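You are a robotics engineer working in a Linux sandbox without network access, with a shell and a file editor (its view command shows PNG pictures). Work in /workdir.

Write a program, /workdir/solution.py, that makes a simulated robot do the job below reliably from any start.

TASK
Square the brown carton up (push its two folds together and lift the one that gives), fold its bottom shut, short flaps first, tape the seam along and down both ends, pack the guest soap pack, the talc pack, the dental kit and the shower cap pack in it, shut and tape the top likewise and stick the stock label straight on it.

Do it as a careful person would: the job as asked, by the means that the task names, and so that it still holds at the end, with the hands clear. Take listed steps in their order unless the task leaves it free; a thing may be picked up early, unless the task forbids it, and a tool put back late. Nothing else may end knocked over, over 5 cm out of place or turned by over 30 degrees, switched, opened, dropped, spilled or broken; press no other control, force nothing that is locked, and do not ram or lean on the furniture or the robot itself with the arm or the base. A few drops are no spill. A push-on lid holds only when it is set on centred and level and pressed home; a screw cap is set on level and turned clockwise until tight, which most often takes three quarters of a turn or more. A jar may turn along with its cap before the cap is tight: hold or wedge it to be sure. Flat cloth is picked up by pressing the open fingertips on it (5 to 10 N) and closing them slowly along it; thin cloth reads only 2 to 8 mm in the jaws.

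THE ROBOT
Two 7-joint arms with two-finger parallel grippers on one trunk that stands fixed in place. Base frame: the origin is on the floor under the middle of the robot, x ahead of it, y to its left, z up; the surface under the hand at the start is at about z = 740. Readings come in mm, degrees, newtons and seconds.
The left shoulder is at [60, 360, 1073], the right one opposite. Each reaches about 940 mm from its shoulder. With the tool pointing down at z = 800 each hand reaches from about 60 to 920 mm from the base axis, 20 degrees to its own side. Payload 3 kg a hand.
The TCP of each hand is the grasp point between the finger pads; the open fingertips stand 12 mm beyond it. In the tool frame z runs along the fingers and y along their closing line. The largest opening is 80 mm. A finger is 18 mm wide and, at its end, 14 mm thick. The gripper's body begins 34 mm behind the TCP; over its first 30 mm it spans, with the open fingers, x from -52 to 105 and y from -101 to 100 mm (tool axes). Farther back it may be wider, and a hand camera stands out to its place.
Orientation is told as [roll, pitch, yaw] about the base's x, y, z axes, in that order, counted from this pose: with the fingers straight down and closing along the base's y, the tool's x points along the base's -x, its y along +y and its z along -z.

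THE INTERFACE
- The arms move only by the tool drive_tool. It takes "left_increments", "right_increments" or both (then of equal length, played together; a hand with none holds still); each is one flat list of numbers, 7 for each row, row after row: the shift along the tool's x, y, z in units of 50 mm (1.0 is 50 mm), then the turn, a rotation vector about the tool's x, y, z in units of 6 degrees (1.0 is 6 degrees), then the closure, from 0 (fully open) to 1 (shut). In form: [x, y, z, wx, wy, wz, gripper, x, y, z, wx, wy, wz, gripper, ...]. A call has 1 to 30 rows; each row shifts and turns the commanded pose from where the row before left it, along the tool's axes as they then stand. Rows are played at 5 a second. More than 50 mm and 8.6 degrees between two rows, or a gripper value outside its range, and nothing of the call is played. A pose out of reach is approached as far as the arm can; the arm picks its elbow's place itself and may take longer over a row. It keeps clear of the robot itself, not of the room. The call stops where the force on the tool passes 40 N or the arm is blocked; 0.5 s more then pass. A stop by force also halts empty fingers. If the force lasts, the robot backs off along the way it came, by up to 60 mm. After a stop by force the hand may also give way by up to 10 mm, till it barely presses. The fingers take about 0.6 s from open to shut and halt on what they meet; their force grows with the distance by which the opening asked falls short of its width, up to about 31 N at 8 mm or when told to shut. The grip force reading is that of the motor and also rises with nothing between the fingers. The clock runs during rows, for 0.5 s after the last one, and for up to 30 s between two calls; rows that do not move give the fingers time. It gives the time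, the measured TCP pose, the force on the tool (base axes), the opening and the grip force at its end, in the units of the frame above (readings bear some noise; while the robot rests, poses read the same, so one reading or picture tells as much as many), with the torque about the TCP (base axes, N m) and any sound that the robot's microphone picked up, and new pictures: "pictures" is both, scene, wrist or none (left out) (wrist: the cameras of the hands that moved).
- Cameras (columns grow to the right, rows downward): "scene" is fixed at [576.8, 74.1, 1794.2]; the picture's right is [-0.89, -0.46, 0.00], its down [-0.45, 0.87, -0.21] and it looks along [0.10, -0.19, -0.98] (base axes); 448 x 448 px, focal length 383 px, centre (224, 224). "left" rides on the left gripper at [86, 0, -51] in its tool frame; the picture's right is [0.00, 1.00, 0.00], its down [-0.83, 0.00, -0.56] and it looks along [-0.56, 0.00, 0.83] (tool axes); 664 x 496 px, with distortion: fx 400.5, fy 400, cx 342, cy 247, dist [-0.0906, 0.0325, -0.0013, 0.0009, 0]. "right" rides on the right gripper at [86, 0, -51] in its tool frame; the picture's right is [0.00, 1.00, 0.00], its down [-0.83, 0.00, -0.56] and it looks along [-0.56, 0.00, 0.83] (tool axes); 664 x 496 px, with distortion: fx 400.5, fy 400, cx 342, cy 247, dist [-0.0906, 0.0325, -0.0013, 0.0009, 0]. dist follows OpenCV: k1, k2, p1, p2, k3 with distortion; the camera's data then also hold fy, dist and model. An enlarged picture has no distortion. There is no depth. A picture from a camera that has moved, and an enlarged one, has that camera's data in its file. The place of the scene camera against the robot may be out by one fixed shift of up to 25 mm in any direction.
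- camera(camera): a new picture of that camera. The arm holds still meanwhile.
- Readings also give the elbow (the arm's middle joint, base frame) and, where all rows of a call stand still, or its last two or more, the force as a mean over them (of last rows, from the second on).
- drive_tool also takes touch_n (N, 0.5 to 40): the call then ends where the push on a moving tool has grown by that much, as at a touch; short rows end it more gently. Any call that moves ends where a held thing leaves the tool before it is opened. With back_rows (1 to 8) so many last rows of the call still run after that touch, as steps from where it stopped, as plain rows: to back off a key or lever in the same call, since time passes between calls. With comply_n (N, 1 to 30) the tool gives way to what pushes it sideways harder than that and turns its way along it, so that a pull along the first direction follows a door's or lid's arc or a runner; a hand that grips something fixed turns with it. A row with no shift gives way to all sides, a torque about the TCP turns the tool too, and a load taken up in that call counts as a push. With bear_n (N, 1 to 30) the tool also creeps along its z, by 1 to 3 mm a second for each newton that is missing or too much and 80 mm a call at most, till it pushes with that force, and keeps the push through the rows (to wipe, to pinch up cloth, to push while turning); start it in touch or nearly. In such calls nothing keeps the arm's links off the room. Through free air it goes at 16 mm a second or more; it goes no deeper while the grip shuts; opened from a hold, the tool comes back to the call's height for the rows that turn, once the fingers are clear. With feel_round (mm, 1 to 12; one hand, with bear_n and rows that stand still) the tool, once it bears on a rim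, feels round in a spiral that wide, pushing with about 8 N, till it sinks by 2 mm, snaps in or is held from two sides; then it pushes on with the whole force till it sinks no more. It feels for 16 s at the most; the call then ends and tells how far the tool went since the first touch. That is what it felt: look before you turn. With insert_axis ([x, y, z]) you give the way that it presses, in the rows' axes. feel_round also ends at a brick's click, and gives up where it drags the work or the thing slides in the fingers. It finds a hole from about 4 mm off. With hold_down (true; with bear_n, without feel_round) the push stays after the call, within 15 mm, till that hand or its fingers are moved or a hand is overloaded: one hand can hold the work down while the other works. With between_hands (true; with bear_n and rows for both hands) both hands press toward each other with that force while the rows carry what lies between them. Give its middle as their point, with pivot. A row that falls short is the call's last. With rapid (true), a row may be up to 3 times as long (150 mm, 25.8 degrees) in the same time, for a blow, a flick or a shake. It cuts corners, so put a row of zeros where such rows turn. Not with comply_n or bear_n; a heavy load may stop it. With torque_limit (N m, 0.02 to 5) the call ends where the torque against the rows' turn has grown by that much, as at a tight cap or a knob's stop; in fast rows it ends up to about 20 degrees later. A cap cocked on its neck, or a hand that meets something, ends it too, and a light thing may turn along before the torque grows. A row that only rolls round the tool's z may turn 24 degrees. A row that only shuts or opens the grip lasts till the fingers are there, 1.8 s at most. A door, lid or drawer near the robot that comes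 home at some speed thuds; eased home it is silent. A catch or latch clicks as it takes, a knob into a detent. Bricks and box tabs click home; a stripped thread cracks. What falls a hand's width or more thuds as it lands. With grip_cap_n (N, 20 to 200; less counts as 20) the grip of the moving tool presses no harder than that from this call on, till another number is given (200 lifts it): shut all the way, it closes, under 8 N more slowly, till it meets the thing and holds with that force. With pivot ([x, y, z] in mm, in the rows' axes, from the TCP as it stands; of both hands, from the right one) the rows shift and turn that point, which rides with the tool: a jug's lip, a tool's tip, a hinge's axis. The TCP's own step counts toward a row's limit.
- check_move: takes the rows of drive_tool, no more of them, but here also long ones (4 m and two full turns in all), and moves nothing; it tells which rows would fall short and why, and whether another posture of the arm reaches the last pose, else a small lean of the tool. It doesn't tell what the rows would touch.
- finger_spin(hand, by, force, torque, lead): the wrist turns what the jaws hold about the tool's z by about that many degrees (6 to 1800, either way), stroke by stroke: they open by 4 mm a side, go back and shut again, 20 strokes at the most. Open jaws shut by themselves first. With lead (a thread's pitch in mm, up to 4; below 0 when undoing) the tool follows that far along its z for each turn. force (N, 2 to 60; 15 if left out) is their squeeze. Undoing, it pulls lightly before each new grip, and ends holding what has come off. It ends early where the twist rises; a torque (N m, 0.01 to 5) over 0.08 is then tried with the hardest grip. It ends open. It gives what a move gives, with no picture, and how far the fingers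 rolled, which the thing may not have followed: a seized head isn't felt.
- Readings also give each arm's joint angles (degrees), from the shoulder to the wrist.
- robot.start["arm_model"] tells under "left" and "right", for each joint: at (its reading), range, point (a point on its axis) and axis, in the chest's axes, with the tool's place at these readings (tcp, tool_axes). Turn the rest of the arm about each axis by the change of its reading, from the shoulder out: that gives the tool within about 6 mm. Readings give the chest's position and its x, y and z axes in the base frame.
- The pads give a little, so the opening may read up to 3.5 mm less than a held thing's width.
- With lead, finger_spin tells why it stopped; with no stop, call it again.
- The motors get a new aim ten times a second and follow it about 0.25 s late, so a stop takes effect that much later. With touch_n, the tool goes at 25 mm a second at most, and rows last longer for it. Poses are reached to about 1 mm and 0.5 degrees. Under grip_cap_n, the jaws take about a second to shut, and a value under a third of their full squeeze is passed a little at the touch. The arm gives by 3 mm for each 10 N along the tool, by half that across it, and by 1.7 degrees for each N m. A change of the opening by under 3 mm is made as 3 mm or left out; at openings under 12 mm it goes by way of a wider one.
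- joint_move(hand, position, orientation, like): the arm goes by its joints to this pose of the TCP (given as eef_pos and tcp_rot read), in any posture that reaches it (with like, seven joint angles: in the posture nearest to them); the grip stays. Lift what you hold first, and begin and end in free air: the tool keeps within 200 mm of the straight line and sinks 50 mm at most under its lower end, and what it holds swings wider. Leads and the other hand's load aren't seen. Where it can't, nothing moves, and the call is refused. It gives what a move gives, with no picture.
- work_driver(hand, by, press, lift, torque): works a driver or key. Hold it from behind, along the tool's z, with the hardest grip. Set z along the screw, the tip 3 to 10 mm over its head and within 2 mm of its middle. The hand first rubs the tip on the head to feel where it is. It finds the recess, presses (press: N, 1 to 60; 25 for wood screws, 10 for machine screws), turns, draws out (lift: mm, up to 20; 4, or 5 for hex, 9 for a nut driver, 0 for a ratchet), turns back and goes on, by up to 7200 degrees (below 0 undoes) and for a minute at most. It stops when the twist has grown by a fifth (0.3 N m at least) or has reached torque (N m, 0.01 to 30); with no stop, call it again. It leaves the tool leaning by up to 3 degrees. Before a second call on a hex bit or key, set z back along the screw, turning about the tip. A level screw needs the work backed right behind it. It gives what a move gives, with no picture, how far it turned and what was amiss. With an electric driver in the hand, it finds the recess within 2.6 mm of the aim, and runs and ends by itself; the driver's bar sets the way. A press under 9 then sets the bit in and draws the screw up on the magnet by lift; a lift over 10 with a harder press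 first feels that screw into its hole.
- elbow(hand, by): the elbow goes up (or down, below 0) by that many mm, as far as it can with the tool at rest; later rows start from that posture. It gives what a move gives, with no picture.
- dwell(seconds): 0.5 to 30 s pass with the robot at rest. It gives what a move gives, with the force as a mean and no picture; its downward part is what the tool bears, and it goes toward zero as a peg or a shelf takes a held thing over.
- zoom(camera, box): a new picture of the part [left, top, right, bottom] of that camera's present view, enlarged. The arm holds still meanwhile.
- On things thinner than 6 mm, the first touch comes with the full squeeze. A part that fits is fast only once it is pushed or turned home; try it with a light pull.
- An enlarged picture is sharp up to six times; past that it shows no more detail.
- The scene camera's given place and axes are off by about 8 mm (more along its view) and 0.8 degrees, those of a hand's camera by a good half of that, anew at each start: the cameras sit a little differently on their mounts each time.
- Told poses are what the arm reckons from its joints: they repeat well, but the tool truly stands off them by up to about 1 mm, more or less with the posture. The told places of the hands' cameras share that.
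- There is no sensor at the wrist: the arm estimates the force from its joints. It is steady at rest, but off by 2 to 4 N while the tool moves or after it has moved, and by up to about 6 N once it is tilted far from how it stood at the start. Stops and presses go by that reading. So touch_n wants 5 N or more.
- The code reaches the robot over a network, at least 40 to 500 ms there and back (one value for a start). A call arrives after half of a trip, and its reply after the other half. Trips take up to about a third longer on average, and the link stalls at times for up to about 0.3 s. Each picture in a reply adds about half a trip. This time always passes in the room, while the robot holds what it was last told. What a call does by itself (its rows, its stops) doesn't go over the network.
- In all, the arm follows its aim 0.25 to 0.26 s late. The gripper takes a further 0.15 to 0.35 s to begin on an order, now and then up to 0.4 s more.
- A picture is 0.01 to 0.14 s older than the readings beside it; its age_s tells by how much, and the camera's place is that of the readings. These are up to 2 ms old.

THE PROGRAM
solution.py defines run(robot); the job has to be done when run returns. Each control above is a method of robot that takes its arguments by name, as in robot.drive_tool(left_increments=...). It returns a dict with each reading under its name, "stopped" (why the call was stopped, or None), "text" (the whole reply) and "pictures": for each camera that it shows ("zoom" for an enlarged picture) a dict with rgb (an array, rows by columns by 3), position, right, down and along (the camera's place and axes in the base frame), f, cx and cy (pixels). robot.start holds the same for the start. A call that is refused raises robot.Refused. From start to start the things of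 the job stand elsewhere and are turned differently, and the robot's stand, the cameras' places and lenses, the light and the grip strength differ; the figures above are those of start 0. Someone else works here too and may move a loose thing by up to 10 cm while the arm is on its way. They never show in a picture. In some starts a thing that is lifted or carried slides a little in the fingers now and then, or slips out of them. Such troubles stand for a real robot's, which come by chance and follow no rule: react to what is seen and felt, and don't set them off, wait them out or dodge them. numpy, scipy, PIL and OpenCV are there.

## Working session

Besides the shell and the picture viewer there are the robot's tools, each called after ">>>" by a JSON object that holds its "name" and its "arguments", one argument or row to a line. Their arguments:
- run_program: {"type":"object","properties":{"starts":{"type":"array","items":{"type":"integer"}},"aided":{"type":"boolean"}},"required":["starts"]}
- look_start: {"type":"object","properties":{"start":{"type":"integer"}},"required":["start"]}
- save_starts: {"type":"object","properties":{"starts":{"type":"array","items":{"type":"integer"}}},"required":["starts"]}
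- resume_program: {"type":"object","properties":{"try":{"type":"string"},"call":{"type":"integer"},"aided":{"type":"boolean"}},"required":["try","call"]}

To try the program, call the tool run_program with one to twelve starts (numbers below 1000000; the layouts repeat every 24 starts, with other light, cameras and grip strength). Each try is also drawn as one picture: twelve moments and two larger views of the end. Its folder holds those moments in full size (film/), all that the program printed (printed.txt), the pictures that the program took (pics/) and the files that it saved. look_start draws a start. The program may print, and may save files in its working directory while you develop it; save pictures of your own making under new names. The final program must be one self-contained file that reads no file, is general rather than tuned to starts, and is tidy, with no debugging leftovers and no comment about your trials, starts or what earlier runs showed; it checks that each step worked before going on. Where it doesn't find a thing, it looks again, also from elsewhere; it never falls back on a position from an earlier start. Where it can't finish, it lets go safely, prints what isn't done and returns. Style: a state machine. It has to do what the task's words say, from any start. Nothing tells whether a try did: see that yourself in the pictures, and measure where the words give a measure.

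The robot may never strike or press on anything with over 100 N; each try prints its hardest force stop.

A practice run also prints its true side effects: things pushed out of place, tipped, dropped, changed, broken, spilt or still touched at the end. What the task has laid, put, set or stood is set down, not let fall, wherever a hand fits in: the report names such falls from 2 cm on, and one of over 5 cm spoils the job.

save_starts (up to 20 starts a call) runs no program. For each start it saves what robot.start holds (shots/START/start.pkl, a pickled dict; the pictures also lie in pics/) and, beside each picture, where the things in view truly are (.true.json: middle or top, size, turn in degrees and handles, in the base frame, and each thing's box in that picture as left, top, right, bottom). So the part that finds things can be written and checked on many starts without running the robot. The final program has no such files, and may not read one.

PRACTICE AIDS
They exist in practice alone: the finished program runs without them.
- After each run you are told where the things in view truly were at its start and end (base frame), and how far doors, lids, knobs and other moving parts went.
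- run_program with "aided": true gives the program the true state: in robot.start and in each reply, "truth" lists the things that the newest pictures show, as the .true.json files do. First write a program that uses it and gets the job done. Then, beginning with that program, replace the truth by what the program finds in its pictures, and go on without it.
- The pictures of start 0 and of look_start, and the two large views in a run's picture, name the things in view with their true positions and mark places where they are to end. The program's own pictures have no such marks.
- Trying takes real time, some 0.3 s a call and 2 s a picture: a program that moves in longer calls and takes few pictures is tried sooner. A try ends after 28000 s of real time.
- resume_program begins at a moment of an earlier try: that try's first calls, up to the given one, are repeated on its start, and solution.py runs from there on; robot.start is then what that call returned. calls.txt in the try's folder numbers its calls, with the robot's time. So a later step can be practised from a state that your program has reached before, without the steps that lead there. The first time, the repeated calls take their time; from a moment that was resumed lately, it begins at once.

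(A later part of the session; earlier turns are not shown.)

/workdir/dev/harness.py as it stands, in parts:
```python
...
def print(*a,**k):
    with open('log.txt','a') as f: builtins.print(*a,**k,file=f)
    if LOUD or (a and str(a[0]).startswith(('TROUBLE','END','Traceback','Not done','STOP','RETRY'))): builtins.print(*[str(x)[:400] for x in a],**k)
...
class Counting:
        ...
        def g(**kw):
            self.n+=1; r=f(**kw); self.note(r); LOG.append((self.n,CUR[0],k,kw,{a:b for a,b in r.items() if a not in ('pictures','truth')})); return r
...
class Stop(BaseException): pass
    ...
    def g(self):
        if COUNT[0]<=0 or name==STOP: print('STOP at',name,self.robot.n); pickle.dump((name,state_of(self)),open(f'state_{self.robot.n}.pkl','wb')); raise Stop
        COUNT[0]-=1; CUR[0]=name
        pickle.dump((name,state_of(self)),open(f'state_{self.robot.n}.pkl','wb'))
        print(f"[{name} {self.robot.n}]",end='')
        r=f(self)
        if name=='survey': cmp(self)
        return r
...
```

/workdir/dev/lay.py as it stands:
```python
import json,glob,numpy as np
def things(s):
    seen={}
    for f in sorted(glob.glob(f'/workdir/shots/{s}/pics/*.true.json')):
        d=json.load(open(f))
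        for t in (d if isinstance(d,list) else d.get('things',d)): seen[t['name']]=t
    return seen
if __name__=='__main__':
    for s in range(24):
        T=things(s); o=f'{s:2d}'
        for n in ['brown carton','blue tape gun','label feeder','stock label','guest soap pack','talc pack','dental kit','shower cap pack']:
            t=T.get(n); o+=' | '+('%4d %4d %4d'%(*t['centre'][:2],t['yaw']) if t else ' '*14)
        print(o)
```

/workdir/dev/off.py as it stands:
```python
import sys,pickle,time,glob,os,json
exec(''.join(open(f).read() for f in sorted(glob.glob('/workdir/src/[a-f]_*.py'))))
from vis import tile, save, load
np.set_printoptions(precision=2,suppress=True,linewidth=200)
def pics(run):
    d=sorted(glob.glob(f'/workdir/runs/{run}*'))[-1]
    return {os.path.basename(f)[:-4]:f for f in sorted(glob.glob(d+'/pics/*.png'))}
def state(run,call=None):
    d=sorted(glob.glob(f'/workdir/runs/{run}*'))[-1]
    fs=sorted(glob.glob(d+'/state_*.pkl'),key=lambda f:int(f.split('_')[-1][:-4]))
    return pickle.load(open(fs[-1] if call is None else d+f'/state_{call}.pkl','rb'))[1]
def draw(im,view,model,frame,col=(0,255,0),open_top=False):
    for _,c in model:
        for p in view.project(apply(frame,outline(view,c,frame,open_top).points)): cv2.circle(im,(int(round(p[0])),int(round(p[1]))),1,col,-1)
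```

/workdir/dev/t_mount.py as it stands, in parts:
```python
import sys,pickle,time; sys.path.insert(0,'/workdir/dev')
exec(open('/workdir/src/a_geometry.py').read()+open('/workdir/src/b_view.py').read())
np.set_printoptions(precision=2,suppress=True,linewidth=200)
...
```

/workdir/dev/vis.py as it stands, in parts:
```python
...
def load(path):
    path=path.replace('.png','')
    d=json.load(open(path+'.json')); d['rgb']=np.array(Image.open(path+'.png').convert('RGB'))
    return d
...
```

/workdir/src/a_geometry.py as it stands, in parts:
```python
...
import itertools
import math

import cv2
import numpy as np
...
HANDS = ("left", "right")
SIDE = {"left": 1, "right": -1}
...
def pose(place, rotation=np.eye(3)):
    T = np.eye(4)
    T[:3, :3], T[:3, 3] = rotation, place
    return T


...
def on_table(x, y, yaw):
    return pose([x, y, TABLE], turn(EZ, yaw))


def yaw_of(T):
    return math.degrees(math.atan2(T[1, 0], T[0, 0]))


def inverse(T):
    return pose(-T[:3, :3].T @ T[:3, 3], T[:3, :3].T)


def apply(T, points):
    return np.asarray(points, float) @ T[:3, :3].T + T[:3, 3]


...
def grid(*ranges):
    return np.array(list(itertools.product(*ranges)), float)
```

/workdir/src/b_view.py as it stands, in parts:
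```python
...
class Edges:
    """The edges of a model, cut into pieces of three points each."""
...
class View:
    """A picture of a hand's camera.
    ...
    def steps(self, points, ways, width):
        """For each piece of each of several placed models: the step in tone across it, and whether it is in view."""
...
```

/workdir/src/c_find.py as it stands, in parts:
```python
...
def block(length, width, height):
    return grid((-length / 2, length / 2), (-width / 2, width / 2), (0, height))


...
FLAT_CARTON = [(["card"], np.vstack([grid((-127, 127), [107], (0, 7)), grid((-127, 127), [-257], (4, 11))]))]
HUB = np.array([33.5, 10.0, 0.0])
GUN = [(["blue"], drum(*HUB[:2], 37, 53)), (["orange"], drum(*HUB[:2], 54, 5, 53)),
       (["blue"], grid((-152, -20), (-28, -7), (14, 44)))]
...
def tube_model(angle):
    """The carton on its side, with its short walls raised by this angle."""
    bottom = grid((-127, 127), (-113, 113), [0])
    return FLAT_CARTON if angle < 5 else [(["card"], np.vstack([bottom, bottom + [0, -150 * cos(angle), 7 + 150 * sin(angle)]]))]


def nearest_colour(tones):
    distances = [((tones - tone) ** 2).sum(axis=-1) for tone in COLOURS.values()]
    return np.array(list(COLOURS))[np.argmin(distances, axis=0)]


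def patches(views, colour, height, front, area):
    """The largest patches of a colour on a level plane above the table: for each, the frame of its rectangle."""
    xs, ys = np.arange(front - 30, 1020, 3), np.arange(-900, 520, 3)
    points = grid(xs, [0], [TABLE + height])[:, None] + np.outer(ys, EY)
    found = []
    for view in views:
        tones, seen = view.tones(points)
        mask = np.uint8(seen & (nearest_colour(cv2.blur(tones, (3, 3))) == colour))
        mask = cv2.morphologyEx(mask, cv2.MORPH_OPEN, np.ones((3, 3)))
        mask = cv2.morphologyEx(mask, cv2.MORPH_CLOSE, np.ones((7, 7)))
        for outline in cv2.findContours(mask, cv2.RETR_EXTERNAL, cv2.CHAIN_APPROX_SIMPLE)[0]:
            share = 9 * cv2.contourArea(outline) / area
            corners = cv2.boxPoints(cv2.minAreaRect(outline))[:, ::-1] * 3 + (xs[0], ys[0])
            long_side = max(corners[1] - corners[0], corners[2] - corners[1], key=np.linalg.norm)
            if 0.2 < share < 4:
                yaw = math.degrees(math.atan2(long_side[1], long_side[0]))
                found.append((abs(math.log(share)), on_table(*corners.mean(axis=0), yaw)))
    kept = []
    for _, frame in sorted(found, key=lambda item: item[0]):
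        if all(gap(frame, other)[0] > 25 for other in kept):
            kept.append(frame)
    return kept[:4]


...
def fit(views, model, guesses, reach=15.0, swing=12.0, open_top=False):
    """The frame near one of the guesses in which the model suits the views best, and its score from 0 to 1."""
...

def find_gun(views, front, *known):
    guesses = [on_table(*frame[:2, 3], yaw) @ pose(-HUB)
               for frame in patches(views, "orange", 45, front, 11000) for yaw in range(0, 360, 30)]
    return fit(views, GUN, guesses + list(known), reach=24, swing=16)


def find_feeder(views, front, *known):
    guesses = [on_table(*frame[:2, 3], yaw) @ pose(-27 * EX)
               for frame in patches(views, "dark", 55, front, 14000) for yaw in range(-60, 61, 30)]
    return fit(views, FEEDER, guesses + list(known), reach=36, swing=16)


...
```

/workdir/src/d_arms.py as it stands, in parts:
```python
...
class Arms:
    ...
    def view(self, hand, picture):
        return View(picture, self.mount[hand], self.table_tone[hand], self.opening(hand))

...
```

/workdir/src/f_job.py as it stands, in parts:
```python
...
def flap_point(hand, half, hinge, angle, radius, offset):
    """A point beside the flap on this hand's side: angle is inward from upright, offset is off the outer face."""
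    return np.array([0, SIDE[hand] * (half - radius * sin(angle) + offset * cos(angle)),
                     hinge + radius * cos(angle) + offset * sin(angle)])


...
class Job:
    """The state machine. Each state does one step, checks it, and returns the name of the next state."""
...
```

View /workdir/dev/m1.png

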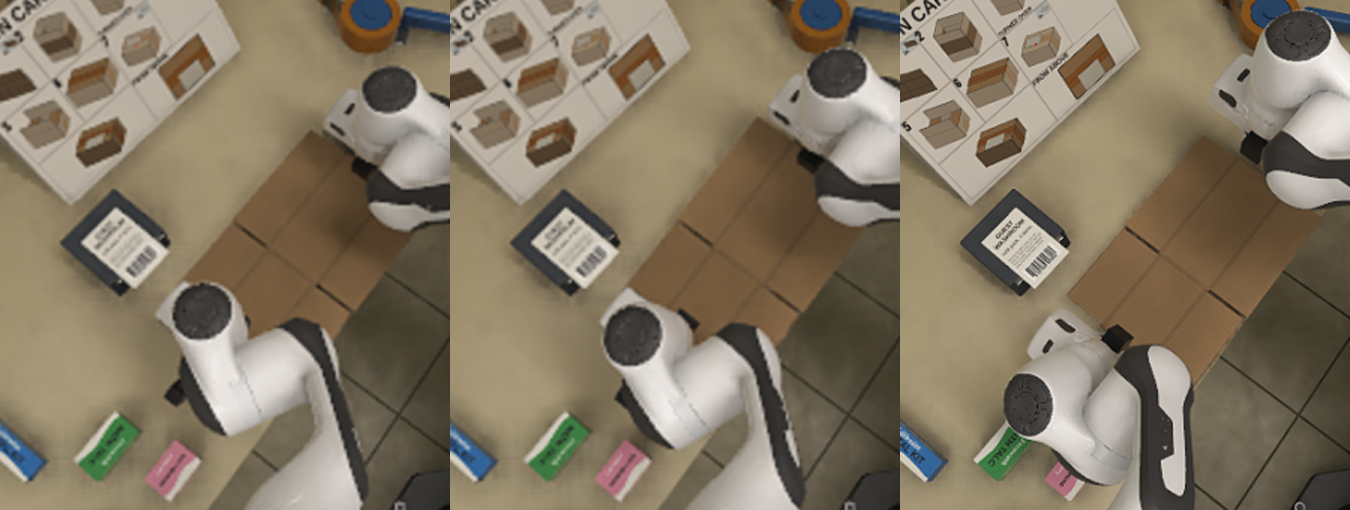

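```bash
cd /workdir; python3 - <<'E'
import re
p='src/c_find.py'; s=open(p).read()
old=s[s.index("def find_gun("):s.index("def find_feeder(")]
new='''def handle_share(views, frame):
    """How much of the gun's handle shows blue, in the view that shows most of it."""
    return colour_share(views, apply(frame, grid(range(-140, -30, 5), (-21, -14), [44])), "blue")


def find_gun(views, front, *known):
    guesses = [max((on_table(*hub[:2, 3], yaw) @ pose(-HUB) for yaw in range(0, 360, 3)), key=partial(handle_share, views))
               for hub in patches(views, "orange", 45, front, 11000)]
    frame, score = fit(views, GUN, guesses + list(known), reach=18, swing=10)
    return frame, score if score and handle_share(views, frame) > 0.4 else 0.0


'''
s=s.replace(old,new)
s=s.replace('''def patches(views,''','''def colour_share(views, points, *colours):
    """The share of these points that show one of the colours, in the view in which it is largest."""
    return max(np.mean(seen & np.isin(nearest_colour(tones), colours))
               for tones, seen in (view.tones(points[None]) for view in views))


def patches(views,''')
open(p,'w').write(s)
p='src/a_geometry.py'; s=open(p).read()
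s=s.replace("import math\n","import math\nfrom functools import partial\n"); open(p,'w').write(s)
E
cd dev; cat > tg.py <<'E'
from off import *
from lay import things
GUNS={21:(724,-722,-1),18:(824,-655,24),0:(741,-596,-2),1:(634,-586,10),2:(662,-717,29),3:(772,-629,24),5:(673,-612,-2),7:(744,-641,9),8:(736,-637,10),9:(733,-623,10),10:(811,-558,35),11:(684,-636,10),16:(545,-591,10)}
seen={}
for d in sorted(glob.glob('/workdir/runs/*/state_6.pkl')):
    d=os.path.dirname(d)
    if os.path.exists(d+'/pics/007_right.png') and os.path.exists(d+'/state_0.pkl'): seen[int(d.split('start')[1])]=d
def one(s):
    d=seen[s]; st=pickle.load(open(d+'/state_6.pkl','rb'))[1]
    V=[View(load(f'{d}/pics/{n}.png'),st['arms']['mount'][n[4:]],st['arms']['table_tone'][n[4:]],80) for n in ('002_left','006_left','003_right','007_right')]
    t=time.time(); f,sc=find_gun(V,st['table']['front']); g=things(s).get('blue tape gun'); g=(*g['centre'][:2],g['yaw']) if g else GUNS.get(s%24)
    return f"{s} {d[14:17]} {f[:2,3].round()} {yaw_of(f):.0f} s={sc:.2f} h={handle_share(V,f):.2f} true {g} old {st['table']['gun'][:2,3].round()} {yaw_of(st['table']['gun']):.0f} {time.time()-t:.1f}s"
for s in sorted(seen): print(one(s))
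E
python3 tg.py
```

```text
0 074 [ 743. -598.] -2 s=0.87 h=1.00 true (741, -596, -2) old [ 741. -597.] -2 0.5s
2 074 [ 662. -716.] 29 s=0.91 h=1.00 true (662, -717, 29) old [ 662. -716.] 29 0.6s
4 074 [ 591. -582.] 3 s=0.89 h=1.00 true (590.0, -583.0, 3.0) old [ 592. -584.] 3 0.6s
6 051 [ 703. -498.] 4 s=0.88 h=1.00 true (701.0, -497.0, 4.0) old [ 702. -498.] 4 0.7s
8 074 [ 736. -638.] 9 s=0.90 h=1.00 true (736, -637, 10) old [ 735. -637.] 10 0.5s
10 074 [ 814. -561.] 35 s=0.89 h=1.00 true (811, -558, 35) old [ 814. -560.] 35 0.5s
13 074 [ 685. -580.] 21 s=0.87 h=1.00 true None old [ 688. -578.] 21 0.7s
16 074 [ 546. -589.] 9 s=0.88 h=1.00 true (545, -591, 10) old [ 548. -591.] 9 0.7s
18 074 [ 826. -650.] 24 s=0.90 h=0.57 true (824, -655, 24) old [ 865. -660.] 95 0.5s
20 074 [ 646. -541.] 8 s=0.88 h=1.00 true (646.0, -539.0, 8.0) old [ 645. -541.] 6 0.6s
21 074 [ 722. -723.] -2 s=0.66 h=1.00 true (724, -722, -1) old [ 790. -734.] 129 0.4s
22 071 [ 688. -486.] 10 s=0.88 h=1.00 true (684.0, -486.0, 10.0) old [ 690. -488.] 9 0.5s
```

```bash
cd /workdir/dev; cat > ds.py <<'E'
from off import *
def looks(run):
    """for each state that begins with a look at the carton: name, job state, views, fitted frame"""
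    d=f'/workdir/runs/{run}'; st,log=pickle.load(open(d+'/log.pkl','rb'))
    fs=[f for f in sorted(glob.glob(d+'/pics/*.png'),key=lambda f:int(f.split('/')[-1].split('_')[0])) if not os.path.basename(f).startswith('000_')]
    cams=[(n,s,kw['camera']) for n,s,k,kw,r in log if k=='camera']; assert len(cams)<=len(fs)
    P={n:f for (n,s,c),f in zip(cams,fs)}
    calls=sorted(int(f.split('_')[-1][:-4]) for f in glob.glob(d+'/state_*.pkl'))
    for (n,s,c),(m,s2,c2) in zip(cams,cams[1:]):
        if m==n+1 and c=='left' and c2=='right' and s!='survey':
            S=pickle.load(open(d+f'/state_{max(k for k in calls if k<n)}.pkl','rb'))[1]
            job=Job.__new__(Job); job.__dict__.update(S['job'])
            V=[View(load(P[k]),S['arms']['mount'][h],S['arms']['table_tone'][h],80) for k,h in ((n,'left'),(m,'right'))]
            model = {"flat": FLAT_CARTON, "tube": tube_model(90)}.get(job.shape) or [(["card"], block(*((157, 227) if job.across else (227, 157)), job.rim))]
            job.carton,sc=fit(V,model,[job.carton],18,8,job.shape=='open')
            yield s,n,job,V,[P[n],P[m]]
E
cat > tf.py <<'E'
from ds import *
def curve(job,V,hand):
    half,hinge,w=(112,job.rim-6,70) if job.across else (77,job.rim-2,105)
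    A=np.arange(-60,131,5); out=[]
    E=Edges([[(-w,0,0),(w,0,0)]])
    pts=np.array([apply(job.carton,E.points+flap_point(hand,half,hinge,a,74,0)) for a in A]); ways=np.broadcast_to(E.ways@job.carton[:3,:3].T,pts.shape)
    for v in V:
        step,seen=v.steps(pts,ways,3); out.append((seen*np.tanh(np.linalg.norm(step,axis=-1)/0.08)).sum(1)/(seen.sum(1)+1))
    return A,np.array(out)
ims=[]
for run in sys.argv[1:]:
    for s,n,job,V,fs in looks(run):
        if job.shape!='open' or s in('flip',): continue
        o=f'{run} {s:12s} up={job.bottom_up:d} across={job.across:d}'
        for h in HANDS:
            A,c=curve(job,V,h); m=c.min(0); k=np.argsort(-m)[:3]; o+='  '+h[0]+' '+' '.join(f'{A[i]}:{m[i]:.2f}' for i in k)
        print(o)
        if run==sys.argv[1] and s in('turn_carton','pack','fold_short') and len(ims)<6 and (s,job.bottom_up,len(job.packed)) in (('turn_carton',True,0),('turn_carton',False,4),('pack',False,2)): ims+=[cv2.imread(f) for f in fs]
cv2.imwrite('m1.png',cv2.resize(np.vstack([np.hstack(ims[0::2]),np.hstack(ims[1::2])]),None,fx=.75,fy=.75,interpolation=cv2.INTER_AREA))
E
python3 tf.py 074_start8 071_start22 074_start20
```

```text
074_start8 fold_short   up=1 across=1  l 0:0.72 5:0.61 -5:0.30  r 0:0.71 5:0.63 60:0.27
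074_start8 turn_carton  up=1 across=1  l 10:0.66 40:0.65 130:0.65  r 85:0.87 55:0.55 10:0.53
074_start8 fold_long    up=1 across=0  l 0:0.70 5:0.56 -5:0.32  r 0:0.79 5:0.42 10:0.29
074_start8 splay        up=0 across=0  l 5:0.85 0:0.71 60:0.48  r 0:0.73 75:0.71 80:0.63
074_start8 turn_carton  up=0 across=0  l 130:0.73 125:0.72 -35:0.70  r 130:0.85 -40:0.78 -35:0.77
074_start8 splay        up=0 across=1  l 0:0.70 60:0.50 5:0.35  r 0:0.79 5:0.49 85:0.35
074_start8 pack         up=0 across=1  l 60:0.67 -40:0.63 -35:0.47  r -40:0.73 60:0.62 -35:0.58
074_start8 pack         up=0 across=1  l -40:0.70 125:0.66 60:0.63  r -35:0.70 -40:0.69 60:0.59
074_start8 pack         up=0 across=1  l -35:0.65 125:0.64 120:0.63  r -40:0.74 125:0.63 -35:0.62
074_start8 pack         up=0 across=1  l -40:0.71 60:0.67 -30:0.65  r -35:0.79 125:0.67 -40:0.66
074_start8 fold_short   up=0 across=1  l 130:0.76 -35:0.71 -30:0.69  r 105:0.81 60:0.77 -40:0.76
074_start8 turn_carton  up=0 across=1  l 85:0.69 60:0.60 80:0.32  r 85:0.86 90:0.76 60:0.73
074_start8 fold_long    up=0 across=0  l -30:0.83 -45:0.35 -25:0.34  r -35:0.85 -40:0.69 130:0.36
071_start22 fold_short   up=1 across=1  l 5:0.69 10:0.24 0:0.23  r 0:0.49 -5:0.47 5:0.25
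071_start22 turn_carton  up=1 across=1  l 130:0.73 35:0.65 25:0.64  r 85:0.87 45:0.66 10:0.45
071_start22 fold_long    up=1 across=0  l 0:0.65 5:0.58 45:0.16  r 0:0.61 5:0.28 40:0.21
071_start22 splay        up=0 across=0  l 75:0.75 5:0.72 0:0.70  r 0:0.85 75:0.68 5:0.39
071_start22 turn_carton  up=0 across=0  l 130:0.73 110:0.63 -35:0.62  r -35:0.83 130:0.74 125:0.62
071_start22 splay        up=0 across=1  l 0:0.74 60:0.45 55:0.40  r 0:0.78 5:0.66 80:0.35
071_start22 pack         up=0 across=1  l -40:0.69 60:0.64 55:0.63  r -35:0.70 60:0.53 105:0.41
071_start22 pack         up=0 across=1  l -35:0.67 -40:0.67 125:0.63  r -35:0.73 60:0.58 0:0.42
071_start22 pack         up=0 across=1  l -35:0.72 125:0.69 115:0.65  r -40:0.66 -35:0.61 125:0.60
071_start22 pack         up=0 across=1  l 125:0.67 105:0.66 115:0.63  r -35:0.76 -40:0.63 125:0.58
071_start22 fold_short   up=0 across=1  l 60:0.71 130:0.68 100:0.68  r -35:0.75 105:0.68 -10:0.63
071_start22 turn_carton  up=0 across=1  l 85:0.86 80:0.85 55:0.76  r 85:0.82 55:0.57 30:0.56
071_start22 fold_long    up=0 across=0  l -30:0.84 -40:0.43 -25:0.39  r -35:0.77 -40:0.59 125:0.32
074_start20 fold_short   up=1 across=1  l 0:0.79 5:0.57 10:0.20  r 0:0.65 5:0.38 65:0.30
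074_start20 turn_carton  up=1 across=1  l 85:0.76 -20:0.67 40:0.55  r 85:0.86 45:0.61 40:0.53
074_start20 fold_long    up=1 across=0  l 0:0.68 -5:0.41 5:0.34  r 0:0.70 5:0.47 -5:0.33
074_start20 splay        up=0 across=0  l 0:0.82 5:0.78 80:0.41  r 80:0.85 0:0.76 75:0.65
074_start20 turn_carton  up=0 across=0  l 130:0.84 -35:0.73 125:0.61  r 130:0.81 -40:0.70 -25:0.60
074_start20 splay        up=0 across=1  l 0:0.76 60:0.45 55:0.42  r 0:0.84 5:0.44 -50:0.32
074_start20 pack         up=0 across=1  l -40:0.75 60:0.63 55:0.49  r -40:0.76 -35:0.67 60:0.56
```

View /workdir/dev/m1.png

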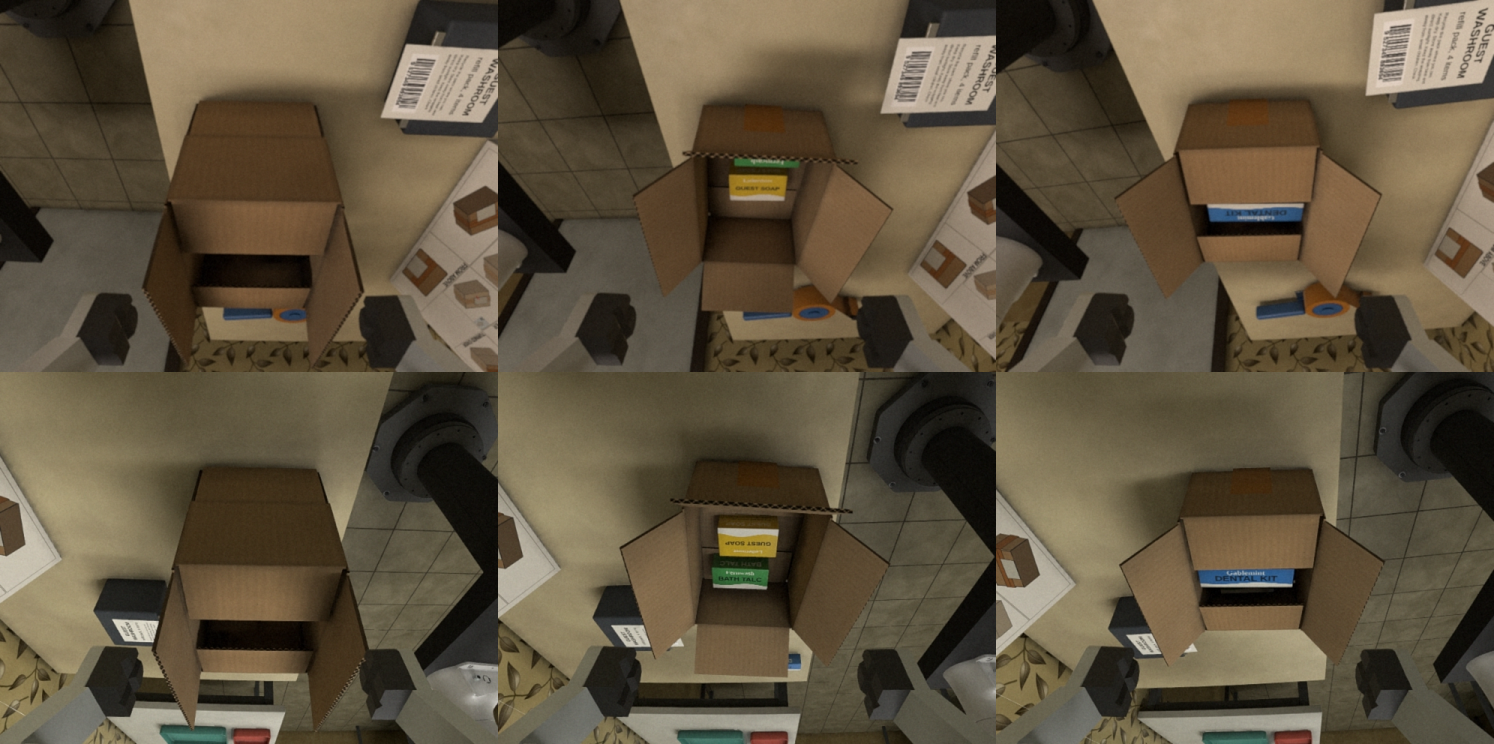

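```bash
cd /workdir/dev; cat > tf.py <<'E'
from ds import *
def sc(job,v,hand,A,width=3):
    half,hinge,w=(112,job.rim-6,60) if job.across else (77,job.rim-2,100)
    E=Edges([[(-w,0,0),(w,0,0)]])
    pts=np.array([apply(job.carton,E.points+flap_point(hand,half,hinge,a,74,0)) for a in A]); ways=np.broadcast_to(E.ways@job.carton[:3,:3].T,pts.shape)
    step,seen=v.steps(pts,ways,width); return np.median(np.linalg.norm(step,axis=-1),axis=1)
R={}
for run in sys.argv[1:]:
    for s,n,job,V,fs in looks(run):
        if job.shape=='open' and s!='flip':
            o=f'{run[-8:]:8s}'
            for h,v,u in zip(HANDS,V,V[::-1]):
                half,hinge=(112,job.rim-6) if job.across else (77,job.rim-2)
                pts=apply(job.carton,grid(range(-50,51,10),SIDE[h]*np.arange(half-55,half-10,8),[hinge+3]))
                o+=f"  | out {sc(job,v,h,np.arange(-60,-19,2)).max():.2f} up {sc(job,v,h,np.arange(-8,11,2)).max():.2f} down {sc(job,v,h,np.arange(74,101,2)).max():.2f} card {colour_share([v],pts,'card'):.2f}"
            R.setdefault((s,job.bottom_up,job.across),[]).append(o)
        elif s in('flip','take_label','smooth_label'):
            seam=apply(job.carton,grid(range(-105,106,5),(-14,-8),[job.rim]))
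            R.setdefault((s,job.bottom_up,job.across),[]).append(f"{run[-8:]:8s} orange {[round(colour_share([v],seam,'orange'),2) for v in V]} tone {[np.median(v.tones(seam[None])[0][0],axis=0) for v in V]} card {[np.median(v.tones(seam[None]-45*job.carton[:3,1])[0][0],axis=0) for v in V]}")
for k,v in R.items():
    print(k); print('\n'.join(v[:7]))
E
python3 tf.py 074_start8 071_start22 074_start20 074_start13 074_start16 074_start4 074_start2 074_start21
```

```text
('fold_short', True, True)
4_start8  | out 0.02 up 0.11 down 0.02 card 1.00  | out 0.02 up 0.14 down 0.02 card 1.00
_start22  | out 0.02 up 0.11 down 0.01 card 1.00  | out 0.02 up 0.14 down 0.01 card 1.00
_start20  | out 0.02 up 0.12 down 0.01 card 1.00  | out 0.02 up 0.14 down 0.01 card 1.00
_start13  | out 0.02 up 0.12 down 0.02 card 1.00  | out 0.02 up 0.14 down 0.01 card 1.00
_start16  | out 0.02 up 0.11 down 0.01 card 1.00  | out 0.02 up 0.14 down 0.01 card 1.00
4_start4  | out 0.02 up 0.15 down 0.01 card 1.00  | out 0.02 up 0.13 down 0.01 card 1.00
4_start2  | out 0.02 up 0.14 down 0.01 card 1.00  | out 0.03 up 0.14 down 0.01 card 1.00
('turn_carton', True, True)
4_start8  | out 0.27 up 0.27 down 0.41 card 1.00  | out 0.29 up 0.39 down 0.43 card 1.00
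_start22  | out 0.10 up 0.05 down 0.41 card 1.00  | out 0.36 up 0.42 down 0.46 card 0.89
_start20  | out 0.36 up 0.27 down 0.43 card 1.00  | out 0.11 up 0.33 down 0.40 card 0.97
_start13  | out 0.35 up 0.34 down 0.45 card 1.00  | out 0.25 up 0.43 down 0.44 card 1.00
_start16  | out 0.07 up 0.07 down 0.44 card 1.00  | out 0.22 up 0.31 down 0.43 card 1.00
4_start4  | out 0.05 up 0.10 down 0.43 card 1.00  | out 0.16 up 0.39 down 0.42 card 1.00
4_start2  | out 0.21 up 0.20 down 0.38 card 1.00  | out 0.12 up 0.12 down 0.42 card 1.00
('fold_long', True, False)
4_start8  | out 0.03 up 0.10 down 0.01 card 1.00  | out 0.03 up 0.11 down 0.02 card 1.00
_start22  | out 0.02 up 0.10 down 0.01 card 1.00  | out 0.02 up 0.13 down 0.01 card 1.00
_start20  | out 0.02 up 0.09 down 0.01 card 1.00  | out 0.02 up 0.11 down 0.01 card 1.00
_start13  | out 0.03 up 0.09 down 0.01 card 1.00  | out 0.02 up 0.13 down 0.01 card 1.00
_start16  | out 0.03 up 0.09 down 0.01 card 1.00  | out 0.02 up 0.10 down 0.01 card 1.00
4_start4  | out 0.03 up 0.09 down 0.01 card 1.00  | out 0.02 up 0.11 down 0.01 card 1.00
4_start2  | out 0.03 up 0.11 down 0.01 card 1.00  | out 0.02 up 0.10 down 0.01 card 1.00
('flip', True, False)
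4_start8 orange [np.float64(1.0), np.float64(0.56)] tone [array([ 0.33, -0.54, -0.11], dtype=float32), array([ 0.31, -0.4 , -0.04], dtype=float32)] card [array([ 0.14, -0.1 , -0.07], dtype=float32), array([ 0.13, -0.09, -0.01], dtype=float32)]
_start22 orange [np.float64(1.0), np.float64(0.4)] tone [array([ 0.32, -0.53, -0.09], dtype=float32), array([ 0.18, -0.07,  0.  ], dtype=float32)] card [array([ 0.13, -0.09, -0.05], dtype=float32), array([ 0.12, -0.07, -0.04], dtype=float32)]
_start20 orange [np.float64(1.0), np.float64(0.49)] tone [array([ 0.31, -0.51, -0.15], dtype=float32), array([ 0.26, -0.23, -0.04], dtype=float32)] card [array([ 0.12, -0.09, -0.12], dtype=float32), array([ 0.11, -0.07, -0.03], dtype=float32)]
('splay', False, False)
4_start8  | out 0.02 up 0.19 down 0.08 card 1.00  | out 0.04 up 0.10 down 0.10 card 1.00
_start22  | out 0.02 up 0.13 down 0.10 card 1.00  | out 0.02 up 0.13 down 0.13 card 1.00
_start20  | out 0.02 up 0.18 down 0.15 card 1.00  | out 0.02 up 0.14 down 0.13 card 1.00
('turn_carton', False, False)
4_start8  | out 0.18 up 0.03 down 0.04 card 0.91  | out 0.17 up 0.02 down 0.03 card 0.76
_start22  | out 0.11 up 0.03 down 0.03 card 0.77  | out 0.15 up 0.02 down 0.06 card 0.33
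_start20  | out 0.19 up 0.03 down 0.04 card 0.61  | out 0.19 up 0.02 down 0.04 card 0.35
('splay', False, True)
4_start8  | out 0.03 up 0.09 down 0.10 card 1.00  | out 0.02 up 0.13 down 0.16 card 1.00
_start22  | out 0.02 up 0.10 down 0.11 card 1.00  | out 0.04 up 0.18 down 0.18 card 1.00
_start20  | out 0.02 up 0.10 down 0.11 card 1.00  | out 0.03 up 0.17 down 0.18 card 1.00
('pack', False, True)
4_start8  | out 0.09 up 0.04 down 0.04 card 0.89  | out 0.15 up 0.02 down 0.08 card 0.42
4_start8  | out 0.23 up 0.04 down 0.04 card 0.73  | out 0.21 up 0.09 down 0.22 card 0.64
4_start8  | out 0.23 up 0.09 down 0.51 card 0.29  | out 0.20 up 0.16 down 0.36 card 0.20
4_start8  | out 0.27 up 0.12 down 0.16 card 0.35  | out 0.16 up 0.19 down 0.48 card 0.17
_start22  | out 0.11 up 0.02 down 0.07 card 0.80  | out 0.13 up 0.05 down 0.08 card 0.42
_start22  | out 0.27 up 0.04 down 0.09 card 0.58  | out 0.14 up 0.12 down 0.21 card 0.23
_start22  | out 0.29 up 0.15 down 0.33 card 0.26  | out 0.17 up 0.17 down 0.40 card 0.17
('fold_short', False, True)
4_start8  | out 0.24 up 0.48 down 0.58 card 0.24  | out 0.18 up 0.30 down 0.37 card 0.18
_start22  | out 0.24 up 0.41 down 0.48 card 0.29  | out 0.15 up 0.49 down 0.44 card 0.27
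('turn_carton', False, True)
4_start8  | out 0.11 up 0.49 down 0.48 card 1.00  | out 0.15 up 0.69 down 0.67 card 1.00
_start22  | out 0.11 up 0.56 down 0.66 card 1.00  | out 0.20 up 0.36 down 0.42 card 0.98
('fold_long', False, False)
4_start8  | out 0.15 up 0.02 down 0.01 card 0.59  | out 0.23 up 0.02 down 0.01 card 0.44
_start22  | out 0.16 up 0.01 down 0.01 card 0.58  | out 0.21 up 0.02 down 0.01 card 0.21
('take_label', False, False)
4_start8 orange [np.float64(1.0), np.float64(0.62)] tone [array([ 0.34, -0.56, -0.14], dtype=float32), array([ 0.31, -0.41, -0.09], dtype=float32)] card [array([ 0.14, -0.11, -0.09], dtype=float32), array([ 0.13, -0.1 , -0.05], dtype=float32)]
_start22 orange [np.float64(1.0), np.float64(0.42)] tone [array([ 0.33, -0.56, -0.11], dtype=float32), array([ 0.24, -0.17, -0.06], dtype=float32)] card [array([ 0.13, -0.1 , -0.06], dtype=float32), array([ 0.11, -0.07, -0.04], dtype=float32)]
('smooth_label', False, False)
4_start8 orange [np.float64(1.0), np.float64(0.62)] tone [array([ 0.34, -0.55, -0.13], dtype=float32), array([ 0.29, -0.35, -0.06], dtype=float32)] card [array([ 0.14, -0.1 , -0.08], dtype=float32), array([ 0.13, -0.1 , -0.02], dtype=float32)]
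_start22 orange [np.float64(1.0), np.float64(0.47)] tone [array([ 0.33, -0.56, -0.09], dtype=float32), array([ 0.26, -0.23, -0.04], dtype=float32)] card [array([ 0.13, -0.1 , -0.04], dtype=float32), array([ 0.11, -0.07, -0.01], dtype=float32)]
```

```bash
cd /workdir/dev; cat > tl.py <<'E'
from ds import *
ims=[]
for run in sys.argv[1:]:
    for s,n,job,V,fs in looks(run):
        if s=='smooth_label':
            ims+=[cv2.imread(f) for f in fs]
            for m in (['white'],['light']):
                f,sc=fit(V,[(m,grid((-57,57),(-38,38),[105.5]))],[job.carton@pose([0,36,0])],24,12)
                print(run,m,apply(inverse(job.carton),f[:3,3]),yaw_of(f)-yaw_of(job.carton),sc)
            pts=apply(job.carton,grid(range(-40,41,5),range(10,66,5),[105.5]))
            for v in V: print(collections.Counter(nearest_colour(v.tones(pts[None])[0]).ravel().tolist()))
cv2.imwrite('m1.png',np.vstack([np.hstack(ims[0:2]),np.hstack(ims[2:4])]))
E
python3 tl.py 074_start8 071_start22; head -3 ../runs/074_start20/log.txt | cut -c1-200; grep -c . ../runs/074_start20/calls.txt
```

```text
074_start8 ['white'] [ 3.5 34.5  0. ] 0.3136379618958971 0.8243700280415008
074_start8 ['light'] [ 3.5 34.   0. ] 0.0 0.7608453260734696
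Counter({'white': 204})
Counter({'white': 204})
071_start22 ['white'] [ 4. 36.  0.] -0.9409138856876904 0.8494111790453783
071_start22 ['light'] [ 3.99 35.5   0.  ] -0.9409138856876904 0.8003100272548397
Counter({'white': 204})
Counter({'white': 204})
[survey 0]    front 418.0 left 492.0 Q [ 528. -150.] W [ 608. -210.] 5; brown  [-4.3 -4.3] -0.4 blue t [-1.  -2.2] -1.9 stock  [-0.7 -1.3] 0.8 talc p [-1.6 -1.9] -0.4 guest  [-2.  -1.7] 0.0 shower [-1
[clear_space 6][clear_space 16][clear_space 26][clear_space 37][drag 37]  C [ 689. -150.] -27 s=0.55 e=[-0.9 -1. ] -0.4 W=2 B[0 -0 . .] T[0 -0 . .] t0
[drag 49]  C [ 535. -151.] -3 s=0.52 e=[-2.5 -0.8] 0.4 W=2 B[0 0 . .] T[0 -0 . 0] t0
216
```

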